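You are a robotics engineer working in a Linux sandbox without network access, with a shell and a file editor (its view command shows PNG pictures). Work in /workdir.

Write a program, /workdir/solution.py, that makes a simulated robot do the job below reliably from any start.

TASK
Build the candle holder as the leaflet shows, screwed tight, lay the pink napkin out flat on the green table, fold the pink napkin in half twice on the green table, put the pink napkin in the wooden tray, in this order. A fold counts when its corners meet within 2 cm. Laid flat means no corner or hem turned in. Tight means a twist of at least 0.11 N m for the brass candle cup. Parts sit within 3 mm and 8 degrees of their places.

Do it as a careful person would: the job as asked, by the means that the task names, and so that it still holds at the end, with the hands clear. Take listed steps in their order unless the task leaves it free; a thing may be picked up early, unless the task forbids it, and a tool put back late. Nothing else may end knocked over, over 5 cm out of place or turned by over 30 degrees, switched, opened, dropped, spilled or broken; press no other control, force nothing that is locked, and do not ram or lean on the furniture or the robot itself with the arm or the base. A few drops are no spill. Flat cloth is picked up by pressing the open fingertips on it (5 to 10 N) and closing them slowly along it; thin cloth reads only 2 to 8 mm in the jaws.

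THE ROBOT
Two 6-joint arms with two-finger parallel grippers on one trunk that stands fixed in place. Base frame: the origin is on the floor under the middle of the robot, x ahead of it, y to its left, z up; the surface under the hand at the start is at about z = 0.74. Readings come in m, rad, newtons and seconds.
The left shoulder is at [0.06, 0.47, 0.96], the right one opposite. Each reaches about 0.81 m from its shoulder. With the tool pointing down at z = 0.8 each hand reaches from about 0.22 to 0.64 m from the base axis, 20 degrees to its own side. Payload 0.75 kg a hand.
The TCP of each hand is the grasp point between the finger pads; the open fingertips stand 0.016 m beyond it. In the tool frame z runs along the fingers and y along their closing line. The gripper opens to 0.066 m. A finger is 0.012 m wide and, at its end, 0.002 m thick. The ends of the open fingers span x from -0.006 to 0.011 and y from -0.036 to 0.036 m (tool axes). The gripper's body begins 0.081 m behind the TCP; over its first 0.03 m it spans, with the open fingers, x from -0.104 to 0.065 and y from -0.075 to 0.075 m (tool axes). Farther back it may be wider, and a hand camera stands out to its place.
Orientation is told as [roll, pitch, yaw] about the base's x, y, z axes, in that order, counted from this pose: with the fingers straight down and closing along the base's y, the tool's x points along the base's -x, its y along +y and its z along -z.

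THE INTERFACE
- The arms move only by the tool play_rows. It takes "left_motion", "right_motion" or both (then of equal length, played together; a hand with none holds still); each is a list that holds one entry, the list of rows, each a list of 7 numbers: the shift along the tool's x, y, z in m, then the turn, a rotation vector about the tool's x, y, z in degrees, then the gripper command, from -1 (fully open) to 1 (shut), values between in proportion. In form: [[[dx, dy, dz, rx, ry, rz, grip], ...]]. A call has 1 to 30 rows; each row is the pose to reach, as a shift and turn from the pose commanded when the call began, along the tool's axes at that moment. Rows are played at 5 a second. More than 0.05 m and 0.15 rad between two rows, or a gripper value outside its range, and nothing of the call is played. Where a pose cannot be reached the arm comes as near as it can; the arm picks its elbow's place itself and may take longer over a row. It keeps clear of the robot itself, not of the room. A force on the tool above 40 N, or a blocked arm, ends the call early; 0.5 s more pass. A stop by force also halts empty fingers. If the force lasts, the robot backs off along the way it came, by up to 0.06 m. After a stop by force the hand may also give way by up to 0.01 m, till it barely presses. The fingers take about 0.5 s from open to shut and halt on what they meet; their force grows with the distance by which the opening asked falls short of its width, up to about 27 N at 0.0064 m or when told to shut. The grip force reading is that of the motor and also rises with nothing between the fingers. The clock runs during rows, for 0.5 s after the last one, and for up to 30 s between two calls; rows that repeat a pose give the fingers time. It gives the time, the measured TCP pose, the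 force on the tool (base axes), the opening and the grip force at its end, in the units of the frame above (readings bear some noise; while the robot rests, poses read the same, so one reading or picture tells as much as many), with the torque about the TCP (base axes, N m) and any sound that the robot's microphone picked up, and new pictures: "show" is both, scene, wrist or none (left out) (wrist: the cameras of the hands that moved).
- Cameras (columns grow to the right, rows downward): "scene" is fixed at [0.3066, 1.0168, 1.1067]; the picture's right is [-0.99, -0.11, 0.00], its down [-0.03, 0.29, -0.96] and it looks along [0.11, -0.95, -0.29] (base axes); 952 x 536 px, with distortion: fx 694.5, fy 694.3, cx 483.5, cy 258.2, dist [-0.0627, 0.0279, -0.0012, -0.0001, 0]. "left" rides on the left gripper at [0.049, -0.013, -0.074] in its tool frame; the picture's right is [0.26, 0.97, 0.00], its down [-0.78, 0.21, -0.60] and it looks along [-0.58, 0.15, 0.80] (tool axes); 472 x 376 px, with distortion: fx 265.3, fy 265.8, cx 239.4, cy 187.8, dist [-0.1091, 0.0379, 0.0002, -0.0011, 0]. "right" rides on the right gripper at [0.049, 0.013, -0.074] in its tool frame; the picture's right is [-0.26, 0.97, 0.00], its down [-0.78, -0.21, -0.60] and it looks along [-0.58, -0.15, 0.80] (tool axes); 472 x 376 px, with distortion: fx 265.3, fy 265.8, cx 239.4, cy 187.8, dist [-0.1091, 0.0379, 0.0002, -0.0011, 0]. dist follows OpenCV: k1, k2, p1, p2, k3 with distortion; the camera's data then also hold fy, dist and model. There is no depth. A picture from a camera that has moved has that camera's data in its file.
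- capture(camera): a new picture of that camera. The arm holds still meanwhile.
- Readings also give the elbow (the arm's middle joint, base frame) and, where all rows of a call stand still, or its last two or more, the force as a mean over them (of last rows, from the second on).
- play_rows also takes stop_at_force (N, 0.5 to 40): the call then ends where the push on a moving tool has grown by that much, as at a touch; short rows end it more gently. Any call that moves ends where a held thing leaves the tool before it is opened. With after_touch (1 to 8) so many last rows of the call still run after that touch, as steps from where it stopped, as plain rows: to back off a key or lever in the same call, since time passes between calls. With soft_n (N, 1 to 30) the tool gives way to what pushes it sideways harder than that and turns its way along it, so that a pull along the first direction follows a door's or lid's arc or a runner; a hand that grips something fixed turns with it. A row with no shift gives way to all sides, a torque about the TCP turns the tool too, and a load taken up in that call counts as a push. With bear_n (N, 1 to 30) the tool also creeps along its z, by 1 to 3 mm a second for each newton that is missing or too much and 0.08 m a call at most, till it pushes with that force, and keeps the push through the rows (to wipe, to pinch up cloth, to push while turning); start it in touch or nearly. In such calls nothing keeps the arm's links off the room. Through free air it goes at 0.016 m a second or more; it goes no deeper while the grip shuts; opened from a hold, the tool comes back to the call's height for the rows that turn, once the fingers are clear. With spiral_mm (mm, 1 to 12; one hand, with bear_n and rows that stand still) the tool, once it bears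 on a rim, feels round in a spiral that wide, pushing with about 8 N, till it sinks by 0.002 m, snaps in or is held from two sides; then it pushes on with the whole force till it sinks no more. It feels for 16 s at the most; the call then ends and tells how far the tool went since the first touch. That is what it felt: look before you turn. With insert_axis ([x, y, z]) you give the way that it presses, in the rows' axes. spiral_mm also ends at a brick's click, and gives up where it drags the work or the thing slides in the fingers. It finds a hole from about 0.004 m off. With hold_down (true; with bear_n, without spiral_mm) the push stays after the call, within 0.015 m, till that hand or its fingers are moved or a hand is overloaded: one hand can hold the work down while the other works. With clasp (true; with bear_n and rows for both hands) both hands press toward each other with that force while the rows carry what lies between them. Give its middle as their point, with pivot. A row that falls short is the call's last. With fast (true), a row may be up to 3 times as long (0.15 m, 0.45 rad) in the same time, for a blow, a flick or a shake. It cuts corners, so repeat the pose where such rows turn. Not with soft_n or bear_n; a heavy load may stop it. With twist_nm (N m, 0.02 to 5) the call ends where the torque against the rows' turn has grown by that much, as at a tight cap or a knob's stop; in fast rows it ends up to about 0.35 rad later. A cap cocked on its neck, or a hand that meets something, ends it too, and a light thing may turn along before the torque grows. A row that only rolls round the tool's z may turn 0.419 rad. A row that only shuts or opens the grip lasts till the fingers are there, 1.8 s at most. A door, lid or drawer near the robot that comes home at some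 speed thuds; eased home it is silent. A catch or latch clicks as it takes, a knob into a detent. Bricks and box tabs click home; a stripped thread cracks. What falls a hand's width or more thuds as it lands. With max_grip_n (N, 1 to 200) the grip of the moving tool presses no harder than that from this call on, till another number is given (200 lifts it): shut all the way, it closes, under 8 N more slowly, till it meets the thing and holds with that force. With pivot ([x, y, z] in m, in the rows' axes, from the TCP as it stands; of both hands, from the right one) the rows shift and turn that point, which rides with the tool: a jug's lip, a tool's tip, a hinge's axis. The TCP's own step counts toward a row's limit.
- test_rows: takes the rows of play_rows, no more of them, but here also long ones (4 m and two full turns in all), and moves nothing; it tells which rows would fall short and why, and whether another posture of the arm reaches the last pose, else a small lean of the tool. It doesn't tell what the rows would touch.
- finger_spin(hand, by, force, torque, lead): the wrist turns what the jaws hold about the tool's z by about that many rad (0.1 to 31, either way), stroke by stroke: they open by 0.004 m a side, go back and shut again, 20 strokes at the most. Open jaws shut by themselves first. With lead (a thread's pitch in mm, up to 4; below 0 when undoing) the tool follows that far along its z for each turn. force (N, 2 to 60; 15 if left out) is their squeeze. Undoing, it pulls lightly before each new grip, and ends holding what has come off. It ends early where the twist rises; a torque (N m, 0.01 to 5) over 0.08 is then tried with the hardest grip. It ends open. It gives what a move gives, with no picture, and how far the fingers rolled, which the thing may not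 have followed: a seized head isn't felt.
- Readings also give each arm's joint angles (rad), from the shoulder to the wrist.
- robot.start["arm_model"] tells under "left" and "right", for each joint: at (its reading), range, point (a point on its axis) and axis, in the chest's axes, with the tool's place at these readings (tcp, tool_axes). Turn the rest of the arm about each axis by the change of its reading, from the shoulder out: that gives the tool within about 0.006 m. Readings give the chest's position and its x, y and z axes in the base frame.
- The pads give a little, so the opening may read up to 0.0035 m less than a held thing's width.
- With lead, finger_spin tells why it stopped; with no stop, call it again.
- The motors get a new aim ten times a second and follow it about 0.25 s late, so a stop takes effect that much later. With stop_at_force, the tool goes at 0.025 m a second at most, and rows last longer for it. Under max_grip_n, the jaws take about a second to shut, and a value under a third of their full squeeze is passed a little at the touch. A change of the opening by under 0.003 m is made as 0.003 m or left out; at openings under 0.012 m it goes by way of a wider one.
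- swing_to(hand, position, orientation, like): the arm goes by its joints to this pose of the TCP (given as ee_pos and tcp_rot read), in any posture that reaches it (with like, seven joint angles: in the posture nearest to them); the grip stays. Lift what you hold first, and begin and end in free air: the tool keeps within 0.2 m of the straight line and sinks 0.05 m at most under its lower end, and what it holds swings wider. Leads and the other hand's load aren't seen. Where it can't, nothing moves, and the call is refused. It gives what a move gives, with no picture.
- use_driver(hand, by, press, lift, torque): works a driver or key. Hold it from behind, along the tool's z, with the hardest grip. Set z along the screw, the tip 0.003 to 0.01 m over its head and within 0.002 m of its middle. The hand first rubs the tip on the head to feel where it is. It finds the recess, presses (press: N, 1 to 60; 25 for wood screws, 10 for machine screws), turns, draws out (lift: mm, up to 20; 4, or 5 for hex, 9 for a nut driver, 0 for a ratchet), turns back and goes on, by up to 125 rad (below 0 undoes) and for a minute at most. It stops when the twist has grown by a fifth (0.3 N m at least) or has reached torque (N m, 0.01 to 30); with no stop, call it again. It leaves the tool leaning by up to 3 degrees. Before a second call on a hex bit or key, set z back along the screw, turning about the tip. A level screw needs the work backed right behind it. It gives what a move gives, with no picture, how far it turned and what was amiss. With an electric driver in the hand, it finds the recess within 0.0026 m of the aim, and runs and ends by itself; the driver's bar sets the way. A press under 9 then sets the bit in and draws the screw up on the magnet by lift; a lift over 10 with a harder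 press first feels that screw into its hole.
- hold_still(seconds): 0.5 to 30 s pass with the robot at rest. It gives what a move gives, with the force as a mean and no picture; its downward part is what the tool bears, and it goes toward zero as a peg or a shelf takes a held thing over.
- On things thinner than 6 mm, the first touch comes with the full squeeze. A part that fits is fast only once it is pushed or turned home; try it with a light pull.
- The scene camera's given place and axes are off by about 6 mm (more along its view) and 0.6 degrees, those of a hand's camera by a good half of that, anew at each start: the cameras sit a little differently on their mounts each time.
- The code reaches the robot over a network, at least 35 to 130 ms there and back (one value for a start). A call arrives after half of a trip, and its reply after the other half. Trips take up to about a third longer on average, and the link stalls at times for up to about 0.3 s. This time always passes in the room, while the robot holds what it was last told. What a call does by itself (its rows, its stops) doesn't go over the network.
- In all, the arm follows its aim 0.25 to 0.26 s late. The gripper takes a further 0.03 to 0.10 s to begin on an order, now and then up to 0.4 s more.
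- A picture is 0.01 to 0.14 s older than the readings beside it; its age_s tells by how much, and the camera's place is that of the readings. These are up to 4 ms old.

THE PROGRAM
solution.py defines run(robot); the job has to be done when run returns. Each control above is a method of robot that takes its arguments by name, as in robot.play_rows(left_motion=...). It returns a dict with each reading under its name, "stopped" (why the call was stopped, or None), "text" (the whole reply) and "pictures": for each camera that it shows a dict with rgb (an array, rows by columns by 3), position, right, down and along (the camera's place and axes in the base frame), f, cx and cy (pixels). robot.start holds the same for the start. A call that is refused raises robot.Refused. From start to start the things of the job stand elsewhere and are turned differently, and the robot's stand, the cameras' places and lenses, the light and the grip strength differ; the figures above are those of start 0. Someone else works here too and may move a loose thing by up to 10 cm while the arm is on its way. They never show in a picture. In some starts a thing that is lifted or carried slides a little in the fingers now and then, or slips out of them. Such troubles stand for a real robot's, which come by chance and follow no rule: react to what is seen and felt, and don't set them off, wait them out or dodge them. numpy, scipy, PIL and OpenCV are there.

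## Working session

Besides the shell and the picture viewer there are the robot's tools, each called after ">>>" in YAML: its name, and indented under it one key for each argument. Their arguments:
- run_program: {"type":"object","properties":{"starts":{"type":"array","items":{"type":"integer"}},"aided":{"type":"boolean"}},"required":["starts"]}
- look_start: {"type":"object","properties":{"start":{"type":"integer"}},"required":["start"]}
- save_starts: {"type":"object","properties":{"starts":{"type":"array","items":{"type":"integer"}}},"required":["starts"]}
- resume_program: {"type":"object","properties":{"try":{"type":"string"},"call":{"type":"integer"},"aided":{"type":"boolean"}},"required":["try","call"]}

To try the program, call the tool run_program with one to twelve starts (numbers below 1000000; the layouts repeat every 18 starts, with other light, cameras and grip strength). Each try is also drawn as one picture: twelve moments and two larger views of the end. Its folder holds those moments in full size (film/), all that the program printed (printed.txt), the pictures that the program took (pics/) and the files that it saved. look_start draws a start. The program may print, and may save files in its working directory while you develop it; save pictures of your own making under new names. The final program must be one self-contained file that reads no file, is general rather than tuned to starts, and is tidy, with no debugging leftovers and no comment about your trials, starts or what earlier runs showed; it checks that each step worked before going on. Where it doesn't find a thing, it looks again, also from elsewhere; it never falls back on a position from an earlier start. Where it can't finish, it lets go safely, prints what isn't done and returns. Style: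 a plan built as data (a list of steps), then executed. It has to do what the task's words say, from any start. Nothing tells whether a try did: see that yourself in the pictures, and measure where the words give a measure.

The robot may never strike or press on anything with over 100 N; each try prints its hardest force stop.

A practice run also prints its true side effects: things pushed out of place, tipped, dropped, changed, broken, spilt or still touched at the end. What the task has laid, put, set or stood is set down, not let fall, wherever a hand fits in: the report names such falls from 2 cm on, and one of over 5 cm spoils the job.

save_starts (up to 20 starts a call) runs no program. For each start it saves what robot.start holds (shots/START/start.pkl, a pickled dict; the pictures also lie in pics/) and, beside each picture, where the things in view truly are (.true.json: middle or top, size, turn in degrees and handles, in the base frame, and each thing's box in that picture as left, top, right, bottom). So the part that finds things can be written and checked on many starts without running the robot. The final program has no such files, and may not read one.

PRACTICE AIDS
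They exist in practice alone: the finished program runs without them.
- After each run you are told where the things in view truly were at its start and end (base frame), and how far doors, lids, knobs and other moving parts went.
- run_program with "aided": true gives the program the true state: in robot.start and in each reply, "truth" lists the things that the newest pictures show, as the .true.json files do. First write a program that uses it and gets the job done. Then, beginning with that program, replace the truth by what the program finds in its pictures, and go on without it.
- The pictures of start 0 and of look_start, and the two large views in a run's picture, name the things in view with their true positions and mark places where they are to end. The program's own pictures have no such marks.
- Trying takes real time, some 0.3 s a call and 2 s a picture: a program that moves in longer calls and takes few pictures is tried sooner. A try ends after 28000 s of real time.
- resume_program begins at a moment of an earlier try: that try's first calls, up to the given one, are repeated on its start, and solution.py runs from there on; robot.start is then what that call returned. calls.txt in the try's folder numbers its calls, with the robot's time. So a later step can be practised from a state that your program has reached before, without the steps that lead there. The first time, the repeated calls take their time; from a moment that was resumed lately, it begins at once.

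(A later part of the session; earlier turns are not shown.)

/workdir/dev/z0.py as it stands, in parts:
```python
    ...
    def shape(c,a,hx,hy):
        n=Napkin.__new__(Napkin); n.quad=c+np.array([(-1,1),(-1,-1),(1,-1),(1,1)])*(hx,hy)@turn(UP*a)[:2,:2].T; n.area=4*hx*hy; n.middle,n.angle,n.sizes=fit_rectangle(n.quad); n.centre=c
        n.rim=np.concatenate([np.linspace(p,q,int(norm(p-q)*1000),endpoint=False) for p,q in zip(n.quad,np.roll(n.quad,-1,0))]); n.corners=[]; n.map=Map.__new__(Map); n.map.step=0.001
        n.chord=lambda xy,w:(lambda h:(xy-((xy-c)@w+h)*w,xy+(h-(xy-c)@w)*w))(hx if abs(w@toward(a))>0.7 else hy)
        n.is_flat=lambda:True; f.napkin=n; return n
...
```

View /workdir/v/a.png

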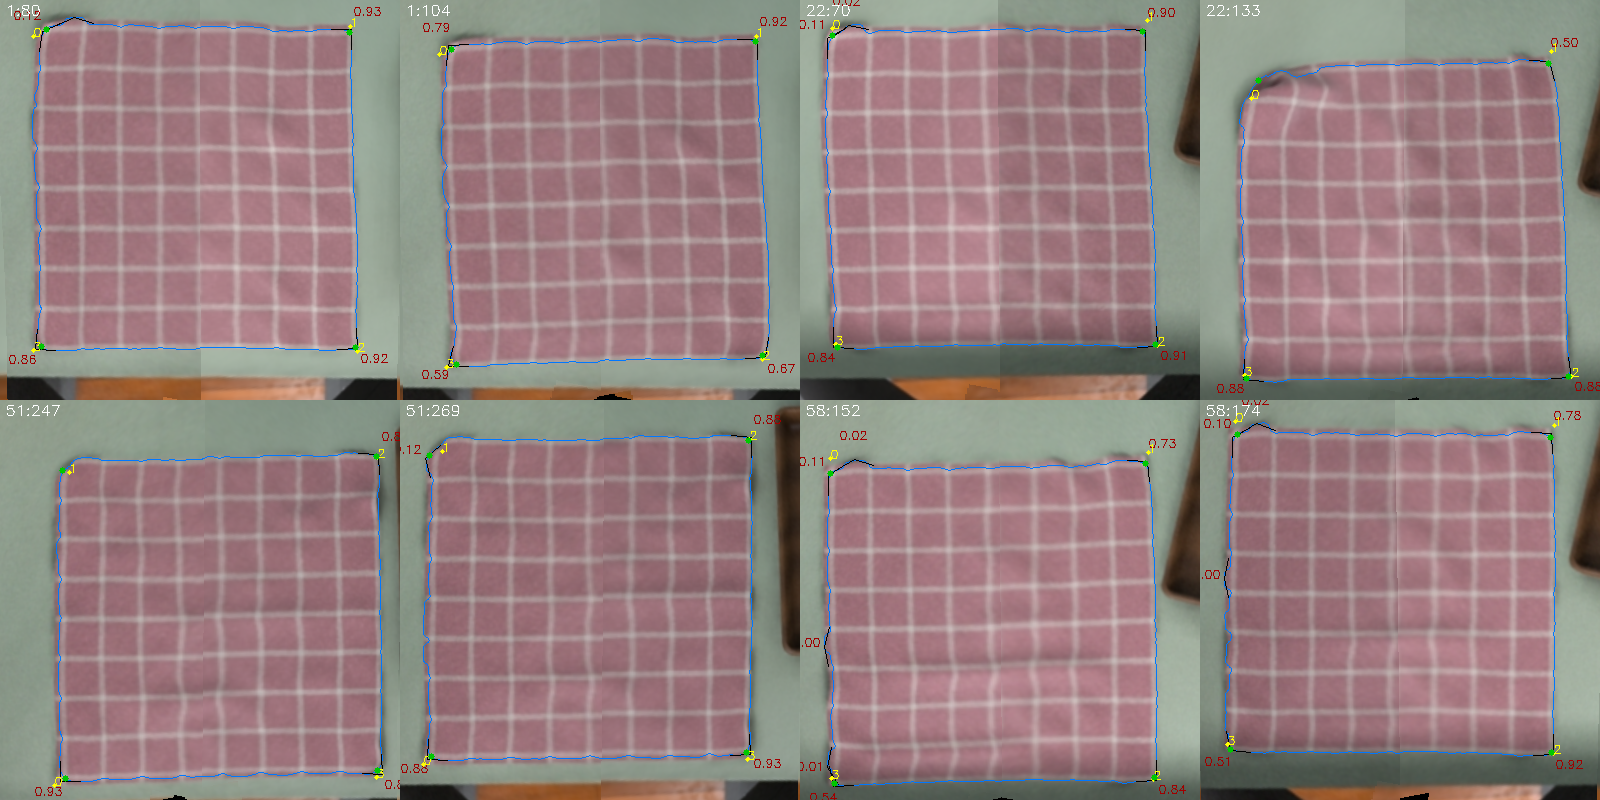

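```bash
cd /workdir; diff v/src_047/65_napkin.py src/65_napkin.py | head -330; diff v/src_047/60_napkin_seeing.py src/60_napkin_seeing.py
```

```text
6,7c6
< HEM_GAP = 0.05          # of the fingers as they pinch a hem
< HEM_SPAN = 0.208        # of the hands as they hold a hem taut
---
> HEM_SPAN = 0.204        # of the hands as they hold a hem taut
11a11
> TRAIL = 0.11            # the folded napkin follows a hand like a rod of this length
14,15c14,15
< WEDGED = 0.01           # and more than this if a crease stands crosswise between them
< DOUBLED = 0.0026        # pressed hard, they read more than this on a ridge of two layers
---
> DOUBLED = 0.0026        # more than this on a ridge of two layers
> BUNCH = 0.007           # and more than this if a crease stands crosswise between them
107c107
<                  (0.123, 0.001, -0.026, 0), (0.157, 0.001, HEM_GAP + 0.037, 0)]
---
>                  (0.123, 0.001, -0.026, 0), (0.157, 0.001, HEM_GAP + 0.041, 0)]
149,150c149,151
<         body.travel({arm: drawn_back(arm, poses[arm], 0.16, 0.07) if arm in poses else park_pose(arm) for arm in body.arms})
<         body.move({arm: [drawn_back(arm, pose, 0.14, 0.02), raised(pose, 0.025)] for arm, pose in poses.items()}, grip=grip_for(gap))
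---
>         body.travel({arm: drawn_back(arm, poses[arm], 0.16, 0.07) if arm in poses else park_pose(arm) for arm in body.arms},
>                     grip=grip_for(gap), max_grip_n=200)
>         body.move({arm: [drawn_back(arm, pose, 0.14, 0.02), raised(pose, 0.025)] for arm, pose in poses.items()})
158c159,161
<             body.follow({arm: [raised(poses[arm], 0.003)] + [poses[arm]] * 3 for arm in astray}, press=[0, 0, press / 2, press])
---
>             if body.follow({arm: [raised(poses[arm], 0.003)] + [poses[arm]] * 3 for arm in astray}, press=[0, 0, press / 2, press]):
>                 self.rise(poses)
>                 raise Again("a hand has come down on something")
169,170c172,184
<     def pinch(self, poses, gap, press, astride=False):
<         """Pinch up the cloth under the fingertips, gently, and make sure that each hand has it.
---
>     def gather(self, poses, wide, narrow, press):
>         """Close the pressing fingers slowly. Where the robot stops because the cloth slips, press anew and go on."""
>         for _ in range(4):
>             widths = np.linspace(wide, narrow, math.ceil((wide - narrow) / 0.0041) + 1)[1:]
>             stopped = self.body.still(poses, [grip_for(width) for width in widths])
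>             wide = max(arm.width for arm in poses)
>             if not stopped or wide < narrow + 0.003:
>                 return
>             say("W regather", wide)
>             self.body.follow({arm: [pose] * 2 for arm, pose in poses.items()}, grip=grip_for(wide), press=[press / 2, press])
> 
>     def pinch(self, poses, gap, press, deep=False, astride=False):
>         """Pinch up the cloth under the fingertips, and make sure that each hand has it.
172c186,187
<         The fingers stop pressing before they shut, so that they also get a layer beneath.
---
>         For a deep pinch the fingers stop pressing before they shut, so that they also get the layer beneath.
>         They squeeze hard only on what is thin, since a bunch would tangle.
177c192
<         body.still(poses, [grip_for(width) for width in np.linspace(gap, 0.014, 10)[1:]], max_grip_n=12)
---
>         self.gather(poses, gap, max(gap - 0.036, 0.014), press)
179,180c194,195
<         if not astride and dev_variant(body) % 2:
<             body.still(poses, [1, 1, 1], max_grip_n=8)
---
>         if not deep:
>             body.still(poses, [1, 1, 1], max_grip_n=10)
182,183c197,201
<         body.still(poses, [1, 1, 1], max_grip_n=4)
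<         say("W pinch", f, w0, [arm.width for arm in poses])
---
>         if deep:
>             body.still(poses, [1, 1, 1], max_grip_n=4)
>         w1 = [arm.width for arm in poses]
>         body.still(poses, [1, 1], max_grip_n=200 if max(arm.width for arm in poses) < BUNCH else 10)
>         say("W pinch", f, w0, w1, [arm.width for arm in poses])
190,191c208,209
<         self.body.follow({arm: [pose] * 2 for arm, pose in poses.items()}, press=[2, 4], max_grip_n=12)
<         self.body.still(poses, [grip_for(width) for width in np.linspace(0.014, gap + 0.004, 8)])
---
>         self.body.follow({arm: [pose] * 2 for arm, pose in poses.items()}, press=[2, 4])
>         self.body.still(poses, [grip_for(width) for width in np.linspace(0.014, gap + 0.004, 8)], max_grip_n=200)
202c220
<         self.body.still(arms, [grip_for(0.015), grip_for(0.025)], max_grip_n=12)
---
>         self.body.still(arms, [grip_for(0.015), grip_for(0.025)], max_grip_n=200)
262c280
<             places, lines = np.stack([napkin.spot(first + 30), napkin.spot(last - 30)][::-hem], 1)
---
>             margins, places, lines = map(np.array, zip(*[napkin.spot(first, 1), napkin.spot(last, -1)][::-hem]))
268c286
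<             if not self.plan(stations)[1]:
---
>             if any(self.room.floor_at(xy, level + own) != 0 for xy, own in zip(places, askew)) or not self.plan(stations)[1]:
270c288
<             span = np.clip((last - first) * napkin.map.step - 0.095, 0.175, HEM_SPAN)
---
>             span = np.clip(min((last - first) * napkin.map.step + 0.013, SIDE) - margins.sum() - HEM_GAP, 0.175, HEM_SPAN)
279c297
<                 say("W sweep", hem, last - first, swing, round(turned, 2), round(-cost, 2), *places)
---
>                 say("W sweep", hem, last - first, swing, round(turned, 2), round(-cost, 2), (1000 * margins).round().astype(int).tolist(), *places)
297c315
<                     grip=[grip_for(width) for width in np.minimum(0.014 + 0.0072 * np.arange(8), 0.05)], press=2, max_grip_n=12)
---
>                     grip=[grip_for(width) for width in np.minimum(0.014 + 0.0072 * np.arange(8), 0.05)], press=2, max_grip_n=200)
312a331,349
>     def fetch(self):
>         """Pinch the napkin with one hand, wherever that can be done, and trail it onto its site."""
>         napkin, centre = self.napkin, self.site[0]
>         places = napkin.map.xy[::12, ::12][grown(napkin.mask, -20)[::12, ::12]]
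>         way = unit(centre - napkin.centre)
>         for xy, closing in itertools.product(places[np.argsort(-places @ way)], np.arange(4) * math.pi / 4):
>             floor = self.room.floor_at(xy, closing)
>             if floor is None:
>                 continue
>             path = [(xy, floor + 0.001, 0), ((xy + centre) / 2, 0.2, 0.9), (centre + 0.04 * way, 0.16, 0.9), (centre + 0.08 * way, 0.015, 0.6)]
>             poses = min((self.plan([{arm: Station(at(place, height), closing, 0, slack)} for place, height, slack in path])
>                          for arm in self.body.arms), key=lambda plan: plan[0])[1]
>             if poses:
>                 say("W fetch", xy, closing, floor)
>                 self.pinch(poses[0], HEM_GAP, 8)
>                 self.carry([{arm: raised(pose, 0.05) for arm, pose in poses[0].items()}] + poses[1:], 0.12)
>                 return self.release(poses[0], (0, 0))
>         raise Failed("the napkin is out of reach")
> 
316c353
<         for _ in range(16):
---
>         for _ in range(20):
320,322c357
<                 inner = napkin.rim[::40] + 0.02 * unit(napkin.centre - napkin.rim[::40])
<                 way = unit(self.site[0] - napkin.centre)
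<                 self.tug(inner[np.argsort(-inner @ way)], 0.1 * way)
---
>                 self.fetch()
324,325c359,360
<             for _ in range(4):
<                 if napkin.is_open() and not napkin.is_flat():
---
>             for _ in range(3):
>                 if napkin.is_open() and napkin.missing.max() < 0.02 and not napkin.is_flat():
349,350c384,385
<     def fold(self, poses, site, least, gap=0.05, press=7):
<         """Make a planned fold, provided that the left hand gets a ridge of at least this thickness."""
---
>     def fold(self, poses, site, layers, gap=0.05, press=7):
>         """Make a planned fold of one layer or two."""
352,356c387,388
<         self.pinch(poses[0], gap, press, astride=True)
<         if max(arm.width for arm in body.arms) < WEDGED:
<             body.still(body.arms, [1, 1], max_grip_n=200)
<         say("W pinch hard", [arm.width for arm in body.arms])
<         if max(arm.width for arm in body.arms) > WEDGED or body.left.width < least:
---
>         self.pinch(poses[0], gap, press, deep=True, astride=True)
>         if max(arm.width for arm in body.arms) > BUNCH or (layers == 2 and body.left.width < DOUBLED):
358c390,391
<             raise Again("the fingers have not got the crease")
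---
>             raise Undone("the fingers have not got the crease")
>         self.swept += [NEAR, NEAR]
361d393
<         dev_lays(self, poses, site, least)
377c409
<         self.fold(poses, site, EMPTY)
---
>         self.fold(poses, site, 1)
395c427
<         self.fold(poses, site, DOUBLED, [0.05, 0.044][v // 2 % 2], [7, 10][v // 4 % 2])
---
>         self.fold(poses, site, 2, [0.05, 0.057][v % 2], [10, 7][v // 2 % 2])
401c433
<         """Poses to draw the folded napkin by its closed corner along a curve, over the tray's rim and into a corner of it."""
---
>         """Poses to draw the folded napkin by its closed corner along a curve and over the rim, till it lies amid the tray."""
406,409c438,447
<         for way, swing in itertools.product(angle - math.pi * np.array([0.75, 0.25]), (0, -0.4, 0.4, -0.8, 0.8)):
<             end = centre + 0.085 * toward(way)
<             knots = [start, start + 0.08 * toward(lead), end - 0.2 * toward(way), end]
<             curve = sum(math.comb(3, k) * np.outer(share ** k * (1 - share) ** (3 - k), knot) for k, knot in enumerate(knots))
---
>         for way in np.arange(-2.8, 0.3, 0.2):
>             trailing = way
>             for _ in range(3):
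>                 end = centre + 0.087 * toward(trailing)
>                 knots = [start, start + 0.08 * toward(lead), end - 0.2 * toward(way), end]
>                 curve = sum(math.comb(3, k) * np.outer(share ** k * (1 - share) ** (3 - k), knot) for k, knot in enumerate(knots))
>                 trailing = lead
>                 for step in np.diff(curve, axis=0):
>                     trailing += step @ across(toward(trailing)) / TRAIL
>             askew = abs(wrap(4 * (trailing - angle) + math.pi)) / 4
414,416c452,456
<             cost, poses = self.plan([{arm: Station(at(xy, height), turned + swing + math.pi / 2, 0, 0.45 * (height > 0.02))} for xy, height, turned in path], 3)
<             if poses:
<                 plans.append((cost + np.abs(np.diff(headings)).sum() + 2 * abs(swing), poses, way))
---
>             for swing in (0, -0.4, 0.4, -0.8, 0.8) if askew < 0.33 else ():
>                 cost, poses = self.plan([{arm: Station(at(xy, height), turned + swing + math.pi / 2, 0, 0.45 * (height > 0.02))}
>                                          for xy, height, turned in path], 3)
>                 if poses:
>                     plans.append((cost + np.abs(np.diff(headings)).sum() + 2 * abs(swing) + 15 * askew ** 2, poses, way, trailing, askew, swing))
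418,419c458,459
<             raise Failed("the folded napkin is out of reach")
<         say("W carry kind", round(lead, 2), [(round(float(p[0]), 2), round(float(p[2]), 2)) for p in sorted(plans, key=lambda p: p[0])[:2]])
---
>             raise Undone("the folded napkin is out of reach")
>         say("W carry kind", round(lead, 2), [np.round([p[0], *p[2:]], 2).tolist() for p in sorted(plans, key=lambda p: p[0])[:2]])
423c463,466
<         arm, poses = self.body.right, self.plan_carry()
---
>         arm = self.body.right
>         if not self.napkin.is_folded(SIDE / 2, SIDE / 2):
>             raise Undone("the napkin does not lie folded")
>         poses = self.plan_carry()
425d467
<         self.body.still([arm], [1], max_grip_n=12)
430c472
<         self.body.still([arm], [grip_for(width) for width in np.linspace(0.014, 0.05, 6)])
---
>         self.body.still([arm], [grip_for(width) for width in np.linspace(0.014, 0.044, 6)], max_grip_n=200)
433a476,477
>         tray = find_tray(views, centre, (is_wood, is_cloth))
>         say("W in tray", tray, self.room.tray, self.room.within_tray(self.napkin.rim))
6a7
> HEM_GAP = 0.05          # of the fingers as they pinch a hem
74c75
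<         sound = sound[first] & sound[last] & (np.abs(length - SIDE + 0.005) < 0.025) & (facing > -0.25)
---
>         sound = sound[first] & sound[last] & (np.abs(length - SIDE + 0.005) < 0.025)
75a77,81
>         spread = self.area > 0.72 * SIDE ** 2
>         if spread:      # what is turned in comes out best if it trails, so the hem should run between the short sides
>             longer = self.sides - (np.roll(self.sides, 1) + np.roll(self.sides, -1)) / 2
>             apart = (self.rim[first] + self.rim[last])[:, None] - self.quad - np.roll(self.quad, 1, 0)
>             score += np.clip(longer / 0.009, -4, 2.5)[np.linalg.norm(apart, axis=2).argmin(1)]
77c83
<         order = order[(sound | ((length > 0.18) & (length < 0.42) & (facing > 0.3)))[order]][:60]
---
>         order = order[((length > 0.18) & (length < 0.42) & (facing > np.where(sound | spread, -0.25, 0.3)))[order]][:90]
80,83c86,101
<     def spot(self, step):
<         """A place just inside the rim at this step along it, and the rim's direction there."""
<         before, here, after = self.rim[(step + np.array([-18, 0, 18])) % len(self.rim)]
<         return here + 0.01 * across(unit(after - before)), unit(after - before)
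---
>     def depth(self, xy):
>         """How far inside the rim a place lies."""
>         return cv2.pointPolygonTest(self.rim.astype(np.float32), tuple(xy), True)
> 
>     def spot(self, end, way):
>         """Going this way along the rim from a hem's end, the first place where both open fingers stand well on the cloth.
> 
>         Returns how far that is, the place, and the rim's direction there.
>         """
>         for steps in range(31, 56, 3):
>             before, here, after = self.rim[(end + way * steps + np.array([-18, 0, 18])) % len(self.rim)]
>             line = unit(after - before)
>             place = here + 0.012 * across(line)
>             if min(self.depth(place + side * HEM_GAP / 2 * line) for side in (1, -1)) > 0.007:
>                 break
>         return steps * self.map.step, place, line
```

```bash
cd /workdir; cat src/20_robot.py src/25_planning.py
```

```text
# --------------------------------------------------------------------------------------------
# Arms and cameras
# --------------------------------------------------------------------------------------------

class Arm:
    """One arm: its kinematics, the errors of its readings, and its last state."""

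    JOINTS = [0, 1, 3, 4, 5, 6]
    UPPER_ARM = 0.306
    FOREARM = 0.3
    HAND = 0.2          # from the wrist to the TCP
    REACH = 0.588       # from the shoulder to the wrist, a little short of a stretched elbow
    LOWEST = 0.06       # the elbow stays this far over the shoulder, short of that joint's stop
    SAG = np.array([0, 0.04, 0.023, 0.035, 0.05, 0])                    # rad a joint gives per metre of the hand's lever
    GIVE = np.array([0.007, 0.0038, 0.0029, 0.012, 0.012, 0])           # rad a joint gives per N m
    STICK = np.array([0.0042, 0.0098, 0.0078, 0.001, 0.001, 0.003])     # rad a joint trails its command, for friction

    def __init__(self, name, start):
        model = start["arm_model"][name]
        self.name = name
        self.side = 1 if name == "left" else -1
        self.base = np.array(start["chest position"])
        self.axes = np.array([unit(model["axis"][j]) for j in self.JOINTS])
        self.points = np.array(model["point"])[self.JOINTS]
        self.zero = np.array(model["at"])[self.JOINTS]
        self.limits = np.array(model["range"])[self.JOINTS]
        self.tcp = np.array(model["tcp"])
        left, _, right = np.linalg.svd(np.array(model["tool_axes"]).T)
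        self.tool = left @ right
        self.shoulder = self.base + self.points[1]
        self.offsets = np.zeros(6)      # true joint angles less their readings
        self.mount = np.zeros(6)        # the camera's shift on its mount and its turn about the fingertips
        self.table = np.zeros(3)        # the table's colour in the camera
        self.lead = np.zeros(6)         # how far each joint's command is ahead of it
        self.load = np.zeros(6)         # and how much farther, to press the tool down
        self.aim = np.zeros(6)          # the joint angles that the last row was meant to reach
        self.read(start)
        self.grip = grip_for(self.width)
        self.resync()

    def chain(self, q):
        """Joint axes, points on them, and the tool's position and orientation at these angles."""
        rot, pos, axes, points = np.eye(3), self.base, [], []
        for axis, point, angle in zip(self.axes, self.points, q - self.zero):
            axes.append(rot @ axis)
            points.append(rot @ point + pos)
            rot = rot @ turn(axis * angle)
            pos = points[-1] - rot @ point
        return np.array(axes), np.array(points), rot @ self.tcp + pos, rot @ self.tool

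    def solve(self, pos, rot, q):
        """Joint angles near q that put the tool at this pose, or as near to it as they get."""
        for _ in range(40):
            axes, points, now_pos, now_rot = self.chain(q)
            miss = np.r_[pos - now_pos, turn_of(rot @ now_rot.T)]
            if np.abs(miss).max() < 2e-6:
                break
            jacobian = np.c_[np.cross(axes, now_pos - points), axes].T
            step = np.linalg.solve(jacobian.T @ jacobian + 1e-5 * np.eye(6), jacobian.T @ miss)
            q = q + step * min(1.0, 0.3 / max(np.abs(step).max(), 1e-9))
            q[2] = max(q[2], self.limits[2, 0] + 0.1)
        return q

    def read(self, reply):
        roll, pitch, yaw = reply[self.name + "_tcp_rot"]
        rot = turn([0, 0, yaw]) @ turn([0, pitch, 0]) @ turn([roll, 0, 0]) @ DOWN
        self.reading = (np.array(reply[self.name + "_ee_pos"]), rot)
        self.q = self.solve(*self.reading, np.array(reply[self.name + "_joint angles"])[self.JOINTS])
        self.width = reply[self.name + "_width"]
        self.force = np.array(reply.get(self.name + "_mean force", reply[self.name + "_force"]))
        self.torque = np.array(reply[self.name + "_torque"])

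    def sag(self, q):
        axes, points, tcp, tool = self.chain(q)
        return self.SAG * np.cross(axes, tcp - 0.09 * tool[:, 2] - points)[:, 2]

    def resync(self):
        """Reckon the commanded orientation, along whose axes rows are told, from the reading."""
        self.commanded = self.chain(self.q + self.sag(self.q))[3]

    def slacken(self):
        """Take it that the command lies where the arm has come to rest."""
        self.lead, self.load = np.zeros(6), np.zeros(6)

    @property
    def pose(self):
        """Where the tool truly is."""
        return self.chain(self.q + self.offsets)[2:]

    @property
    def pos(self):
        return self.pose[0]

    @property
    def rot(self):
        return self.pose[1]

    @property
    def tip(self):
        pos, rot = self.pose
        return pos + TIP * rot[:, 2]

    def forearm(self, wrist):
        """The elbow's axis and the forearm's direction, with the wrist at this place or these places."""
        line = wrist - self.shoulder
        far = np.linalg.norm(line, axis=-1, keepdims=True)
        hinge = unit(np.cross(UP, line))
        bend = np.arccos(np.clip((self.FOREARM ** 2 + far ** 2 - self.UPPER_ARM ** 2) / (2 * self.FOREARM * far), -1, 1))
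        return hinge, (np.cos(bend) * line + np.sin(bend) * np.cross(hinge, line)) / far

    def wrist(self, pos, rot):
        """The wrist's place, the forearm's roll and the wrist's pitch and roll, for a pose or for poses."""
        closing, pointing = rot[..., 1], rot[..., 2]
        place = pos - self.HAND * pointing
        hinge, forearm = self.forearm(place)
        axis = np.cross(forearm, pointing)
        angles = [np.arctan2(dot(np.cross(hinge, axis), forearm), dot(hinge, axis)),
                  np.arctan2(np.linalg.norm(axis, axis=-1), dot(forearm, pointing)),
                  np.arctan2(dot(np.cross(axis, closing), pointing), dot(axis, closing))]
        return np.concatenate([place, np.stack(angles, -1)], -1)

    def pose_of(self, wrist):
        """The pose that belongs to a wrist's place and angles."""
        hinge, forearm = self.forearm(wrist[:3])
        axis = turn(forearm * wrist[3]) @ hinge
        pointing = turn(axis * wrist[4]) @ forearm
        closing = turn(pointing * wrist[5]) @ axis
        return wrist[:3] + self.HAND * pointing, np.stack([np.cross(closing, pointing), closing, pointing], 1)

    def glide(self, a, b, share):
        """The pose a share of the way from a to b, with the wrist on a straight line and its joints turning evenly."""
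        return self.pose_of((1 - share) * self.wrist(*a) + share * self.wrist(*b))

    def reaches(self, pos, rot):
        """Whether a pose is in reach and clear of the stand, with the wrist not straight and no joint near a stop."""
        wrist = self.wrist(pos, rot)
        far = np.linalg.norm(wrist[..., :3] - self.shoulder, axis=-1)
        elbow = wrist[..., :3] - self.FOREARM * self.forearm(wrist[..., :3])[1] - self.shoulder
        clear = ((pos[..., 0] > 0.225) | (pos[..., 2] > 0.9)) & (hand_box((pos, rot)).gap(STAND) > 0)
        return (clear & (far > 0.22) & (far < self.REACH) & (elbow[..., 2] > self.LOWEST) & (np.abs(wrist[..., 3]) < 1.45)
                & (wrist[..., 4] > 0.3) & (wrist[..., 4] < 2.0) & (np.abs(wrist[..., 5]) < 2.9))

    def follows(self, *path):
        """Whether every pose along these straight legs is in reach, with no wrist roll past its stop."""
        poses = [between(a, b, share) for a, b in zip(path, path[1:]) for share in np.linspace(0, 1, 7)]
        return (all(self.reaches(*pose) for pose in poses)
                and np.abs(np.diff([self.wrist(*pose)[5] for pose in poses])).max() < 2)

    def bearing(self, xy):
        return heading(np.asarray(xy)[:2] - self.shoulder[:2])

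    def leaning(self, tip, yaw, most=0.8):
        """The most upright pose that puts the fingertips at tip with this yaw, or None."""
        for lean in np.arange(0, most + 0.001, 0.025):
            rot = attitude(yaw, lean)
            if self.reaches(tip - TIP * rot[:, 2], rot):
                return tip - TIP * rot[:, 2], rot
        return None

    def reaching(self, tip, rot, most=1.25):
        """The pose with the fingertips at tip that is tilted least from rot, outward, to be in reach; or None."""
        hinge = np.r_[-across(toward(self.bearing(tip))), 0]
        for tilt in np.arange(0, most + 0.001, 0.025):
            tilted = turn(hinge * tilt) @ rot
            if self.reaches(tip - TIP * tilted[:, 2], tilted):
                return tip - TIP * tilted[:, 2], tilted
        return None

    def rows(self, poses, grips, presses):
        """The rows that lead through these true poses with these downward forces.

        Each joint is led by what its friction holds back and by what it gives under the force. Rows count
        from the last command, which the readings give away only while the tool presses on nothing.
        """
        q, lead, rows = self.aim if self.load.any() else self.q, self.lead, []
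        start = self.chain(q + self.sag(q) + lead + self.load)[2:]
        if not self.load.any() and norm(turn_of(self.commanded @ start[1].T)) > 0.06:
            self.resync()
        turned_at = q + self.load
        for pose, grip, press in zip(poses, grips, presses):
            q = self.solve(*pose, q + self.offsets) - self.offsets
            axes, points, tcp, tool = self.chain(q)
            self.load = -press * self.GIVE * np.cross(axes, tcp + TIP * tool[:, 2] - points)[:, 2]
            moves = np.abs(q + self.load - turned_at) > 0.0012
            lead = np.where(moves, self.STICK * np.sign(q + self.load - turned_at), lead)
            turned_at = np.where(moves, q + self.load, turned_at)
            pos, rot = self.chain(q + self.sag(q) + lead + self.load)[2:]
            shift = self.commanded.T @ (pos - start[0])
            swing = self.commanded.T @ turn_of(rot @ start[1].T)
            rows.append([*shift, *np.degrees(swing), grip])
        self.aim, self.lead = q, lead
        return rows


def halved(rows):
    """The arms' rows, with more put in wherever a step would be too long."""
    table = np.array(list(rows.values()))
    while True:
        steps = np.diff(table[..., :6], axis=1, prepend=0)
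        long = ((np.linalg.norm(steps[..., :3], axis=2) > 0.049) | (np.linalg.norm(steps[..., 3:], axis=2) > 8.4)).any(0)
        if not long.any():
            return dict(zip(rows, table))
        middles = table - np.pad(steps, ((0, 0), (0, 0), (0, 1))) / 2
        table = np.insert(table, np.flatnonzero(long), middles[:, long], axis=1)


def grip_for(width):
    """The gripper command for this gap."""
    return float(np.clip(1 - 2 * width / OPENING, -1, 1))


class View:
    """A picture with its camera. The place of a hand's camera follows that arm's calibration."""

    def __init__(self, picture, arm=None):
        self.rgb = np.ascontiguousarray(picture["rgb"])
        self.size = np.array(self.rgb.shape[1::-1])
        self.matrix = np.array([[picture["f"], 0, picture["cx"]],
                                [0, picture.get("fy", picture["f"]), picture["cy"]], [0, 0, 1.0]])
        self.dist = np.array(picture.get("dist", np.zeros(5)), float)
        left, _, right = np.linalg.svd(np.stack([picture[k] for k in ("right", "down", "along")], 1))
        self.told = (np.array(picture["position"], float), left @ right)
        self.arm = arm
        if arm:
            self.joints = arm.chain(arm.q)
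            self.width = arm.width
        self.place()

    def free(self):
        """The pixels that the fingers leave free."""
        return ~finger_mask(self, 4)

    def tint(self):
        """The log colours, less those of the table."""
        return log_colour(self.rgb) - self.arm.table

    def placed(self, offsets, mount):
        """The camera's pose, given these errors of the joints and of its mount."""
        axes, points, tcp, tool = self.joints
        tip, twist = tcp + TIP * tool[:, 2], turn(tool @ mount[3:])
        pos, rot = tip + twist @ (self.told[0] - tip) + tool @ mount[:3], twist @ self.told[1]
        for j in range(5, -1, -1):
            swing = turn(axes[j] * offsets[j])
            pos, rot = points[j] + swing @ (pos - points[j]), swing @ rot
        return pos, rot

    def place(self):
        arm = self.arm
        self.pos, self.rot = self.placed(arm.offsets, arm.mount) if arm else self.told

    def project(self, points):
        """Pixels of base-frame points; far outside the picture for what the camera cannot see."""
        local = (np.asarray(points, float) - self.pos) @ self.rot
        flat = local[..., :2] / np.maximum(local[..., 2:], 1e-6)
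        x, y = flat[..., 0], flat[..., 1]
        r2 = np.minimum(x * x + y * y, 4.0)
        k1, k2, p1, p2, k3 = self.dist
        gain = 1 + r2 * (k1 + r2 * (k2 + r2 * k3))
        u = x * gain + 2 * p1 * x * y + p2 * (r2 + 2 * x * x)
        v = y * gain + p1 * (r2 + 2 * y * y) + 2 * p2 * x * y
        pixels = np.stack([u, v], -1) * np.diag(self.matrix)[:2] + self.matrix[:2, 2]
        return np.where(r2[..., None] < 4.0, pixels, -1e4)

    def local_rays(self, pixels):
        pixels = np.asarray(pixels, float)
        flat = cv2.undistortPoints(pixels.reshape(-1, 1, 2), self.matrix, self.dist)[:, 0]
        rays = np.c_[flat, np.ones(len(flat))]
        return (rays / np.linalg.norm(rays, axis=1, keepdims=True)).reshape(*pixels.shape[:-1], 3)

    def rays(self, pixels):
        return self.local_rays(pixels) @ self.rot.T

    def ground(self, pixels, height=0.0):
        """Where the rays of these pixels meet the level at this height over the table."""
        rays = self.rays(pixels)
        return self.pos + rays * ((TABLE_Z + height - self.pos[2]) / np.minimum(rays[..., 2:], -1e-3))

    def sample(self, image, points):
        """Values of an image of this view at the pixels of a 2-D array of points."""
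        pixels = self.project(points).astype(np.float32)
        return cv2.remap(image, pixels[..., 0], pixels[..., 1], cv2.INTER_LINEAR)


class Body:
    """The robot's two arms, moved in true base-frame poses."""

    def __init__(self, robot):
        self.robot = robot
        self.left, self.right = self.arms = [Arm(name, robot.start) for name in ("left", "right")]
        self.reply = robot.start

    def take(self, reply):
        self.reply = reply
        for arm in self.arms:
            arm.read(reply)
        return reply

    def view(self, arm=None):
        """A new picture from an arm's camera, or from the scene camera."""
        name = arm.name if arm else "scene"
        return View(self.robot.capture(camera=name)["pictures"][name], arm)

    def play(self, rows, **options):
        """Play rows, given for each arm; tells why the call was stopped, or None."""
        motions = {arm.name + "_motion": [np.array(own, float).tolist()] for arm, own in rows.items()}
        try:
            stopped = self.take(self.robot.play_rows(**motions, **options))["stopped"]
        except self.robot.Refused as refusal:
            for arm in rows:
                arm.slacken()
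            raise Again(f"the robot refuses a move: {refusal}")
        for arm, own in rows.items():
            swing = np.radians(own[-1][3:6])
            arm.grip = own[-1][6]
            arm.commanded = arm.commanded @ turn(swing)
            if stopped:
                arm.slacken()
                if norm(swing) > 0.02:
                    arm.resync()
        return stopped

    def follow(self, poses, grip=None, press=0.0, **options):
        """Move arms together through their poses, one a row. Grip and press are numbers, or lists by row."""
        total = len(next(iter(poses.values())))
        size = math.ceil(total / math.ceil(total / 20))
        for first in range(0, total, size):
            part = slice(first, first + size)
            rows = {arm: arm.rows(own[part], np.resize(arm.grip if grip is None else grip, total)[part],
                                  np.resize(press, total)[part]) for arm, own in poses.items()}
            stopped = self.play(halved(rows), **options)
            if stopped:
                return stopped
            for arm, own in poses.items():
                if not arm.load.any():
                    arm.lead = np.clip(arm.aim + arm.lead - arm.q, -arm.STICK, arm.STICK)
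                goal = own[part][-1]
                if norm(goal[0] - arm.pos) > 0.03 or norm(turn_of(goal[1] @ arm.rot.T)) > 0.2:
                    arm.slacken()
                    stopped = "the arm falls short"
                    say("W SHORT", arm.name, goal[0], arm.pos)
            if stopped:
                return stopped
        return None

    def move(self, paths, speed=0.2, rest=0, **options):
        """Move arms together along straight legs through their lists of poses, equal in number."""
        poses = {arm: [] for arm in paths}
        last = {arm: arm.pose for arm in paths}
        for leg in zip(*paths.values()):
            goal = dict(zip(paths, leg))
            count = max(max(norm(goal[arm][0] - last[arm][0]) * 5 / speed,
                            norm(turn_of(goal[arm][1] @ last[arm][1].T)) / 0.11) for arm in paths)
            count = max(1, math.ceil(count))
            for arm in paths:
                poses[arm] += [between(last[arm], goal[arm], (k + 1) / count) for k in range(count)]
            last = goal
        return self.follow({arm: own + own[-1:] * rest for arm, own in poses.items()}, **options)

    def travel(self, goals, speed=0.25, **options):
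        """Move arms through free air to their poses, however far their wrists have to turn."""
        starts = {arm: arm.pose for arm in goals}
        shares = np.linspace(0, 1, 9)
        paths = {arm: [arm.glide(starts[arm], goals[arm], share) for share in shares] for arm in goals}
        step = max(max(norm(b[0] - a[0]) * 5 / speed, norm(turn_of(b[1] @ a[1].T)) / 0.135)
                   for path in paths.values() for a, b in zip(path, path[1:]))
        count = max(1, math.ceil(8 * step))
        return self.follow({arm: [arm.glide(starts[arm], goals[arm], (k + 1) / count) for k in range(count)]
                            for arm in goals}, **options)

    def go(self, arm, *path, **options):
        return self.move({arm: path}, **options)

    def still(self, arms, grips, **options):
        """Rows that only work the fingers."""
        return self.play({arm: [[0, 0, 0, 0, 0, 0, grip] for grip in grips] for arm in arms}, **options)

    def roll(self, arm, angle, step=0.4, grip=None, **options):
        """Turn only the last joint, by this much a row."""
        count = math.ceil(abs(angle) / step)
        arm.aim = arm.aim - np.r_[np.zeros(5), angle]
        grip = arm.grip if grip is None else grip
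        return self.play({arm: [[0, 0, 0, 0, 0, math.degrees(angle) * (k + 1) / count, grip] for k in range(count)]}, **options)

    def settle(self, goals, within=0.001, tries=4):
        """Bring arms to their poses against the friction of their joints."""
        for _ in range(tries):
            off = {arm: [pose] for arm, pose in goals.items()
                   if norm(pose[0] - arm.pos) > within or norm(turn_of(pose[1] @ arm.rot.T)) > 12 * within}
            if not off:
                return True
            self.move(off, speed=0.1)
        return False


# --------------------------------------------------------------------------------------------
# Planning how the hands hold cloth
# --------------------------------------------------------------------------------------------

LEANS = np.arange(-1.2, 1.21, 0.1)
LEANED = np.array([attitude(0, lean) for lean in LEANS])


class Station:
    """A place for the fingertips, with their closing line level along a heading or tilted toward it.

    The hand is free to lean about that line, and to tilt by up to slack more or less.
    """

    def __init__(self, tip, closing, tilt=0.0, slack=0.0):
        self.tip, self.closing, self.tilt, self.slack = np.array(tip, float), closing, tilt, slack

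    def choices(self, arm, flip, obstacles):
        """For each lean, the cost, position and orientation of an arm's best pose, with its hand this way round."""
        tilts = np.arange(-self.slack, self.slack + 0.01, 0.15)
        tilts -= tilts[np.abs(tilts).argmin()]
        hinge = np.r_[-across(toward(self.closing)), 0]
        leaned = turn(UP * (self.closing + flip * math.pi / 2)) @ LEANED
        rot = np.array([turn(hinge * (self.tilt + tilt)) for tilt in tilts])[:, None] @ leaned
        pos = tipped(self.tip, rot)[0]
        good = arm.reaches(pos, rot)
        for box in obstacles:
            good[good] = hand_box((pos[good], rot[good])).gap(box) > 0.005
        cost = np.where(good, np.add.outer(1.5 * tilts ** 2, LEANS ** 2) + 0.03 * arm.wrist(pos, rot)[..., 5] ** 2, np.inf)
        best = cost.argmin(0), np.arange(len(LEANS))
        return cost[best], pos[best], rot[best]


def joint_cost(choices):
    """The cost of the arms' choices taken together, by their leans; infinite where the hands would meet."""
    cost = functools.reduce(np.add.outer, [own[0] for own in choices]).copy()
    if len(choices) == 2:
        picks = np.nonzero(np.isfinite(cost))
        first, second = (hand_box((pos[pick], rot[pick])) for (_, pos, rot), pick in zip(choices, picks))
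        cost[picks] += np.where(first.gap(second) > 0.02, 0, np.inf)
    return cost


def plan_hands(stations, obstacles, stiffness):
    """Poses for a list of {arm: Station}: their cost and a list of {arm: pose}, or infinity and None.

    The stiffness weighs how a hand's lean changes from one station to the next.
    """
    arms, best = list(stations[0]), (math.inf, None)
    choices = functools.cache(lambda k, arm, flip: stations[k][arm].choices(arm, flip, obstacles))
    change = stiffness * np.subtract.outer(LEANS, LEANS) ** 2
    for flips in itertools.product((1, -1), repeat=len(arms)):
        totals, reached = [], 0.0
        while len(totals) < len(stations) and np.isfinite(reached).any():
            reached = reached + joint_cost([choices(len(totals), *key) for key in zip(arms, flips)])
            totals.append(reached)
            for _ in arms:
                reached = (reached[..., None] + change).min(-2).T
        if not totals[-1].min() / len(stations) < best[0]:
            continue
        poses, ahead = [], 0.0
        for k in reversed(range(len(stations))):
            picks = np.unravel_index((totals[k] + ahead).argmin(), totals[k].shape)
            ahead = functools.reduce(np.add.outer, [change[pick] for pick in picks])
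            poses.insert(0, {arm: tuple(own[pick] for own in choices(k, arm, flip)[1:]) for arm, flip, pick in zip(arms, flips, picks)})
        if np.abs(np.diff([[arm.wrist(*own[arm])[5] for arm in arms] for own in poses], axis=0)).max(initial=0) < 2:
            best = totals[-1].min() / len(stations), poses
    return best


def in_line(arms, middle, line, span, height, closing, tilt=0.0, slack=0.0):
    """Stations for both hands, a span apart on a line that runs from the right hand to the left."""
    return {arm: Station(at(middle + line * arm.side * span / 2, height), closing, tilt, slack) for arm in arms}


def legs(poses):
    """A list of {arm: pose} as {arm: list of poses}."""
    return {arm: [own[arm] for own in poses] for arm in poses[0]}
```

```bash
cd /workdir; cat > dev/n1.py <<'E'
"""montage of nap pictures: batch start [start..]"""
import cv2,numpy as np,glob,sys
ims=[]
for s in sys.argv[2:]:
    s,_,rng=s.partition(':'); fs=sorted(glob.glob(f'/workdir/runs/{sys.argv[1]}_start{s}/nap*.png'))
    if rng: a,b=map(int,rng.split('-')); fs=[f for f in fs if a<=int(f[-7:-4])<=b]
    for f in fs:
        im=cv2.imread(f); h=im.shape[0]; k=min(h//2,215); im=cv2.resize(im[h//2-k:h//2+k,h//2-k:h//2+k],(380,380),interpolation=cv2.INTER_AREA); cv2.putText(im,f'{s}:{f[-7:-4]}',(5,15),0,0.5,(255,255,255),1); ims.append(im)
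while len(ims)%4: ims.append(ims[0]*0)
cv2.imwrite('/workdir/v/a.png',np.vstack([np.hstack(ims[k:k+4]) for k in range(0,len(ims),4)]))
E
python3 dev/n1.py 048 29
```

```text
(no output)
```

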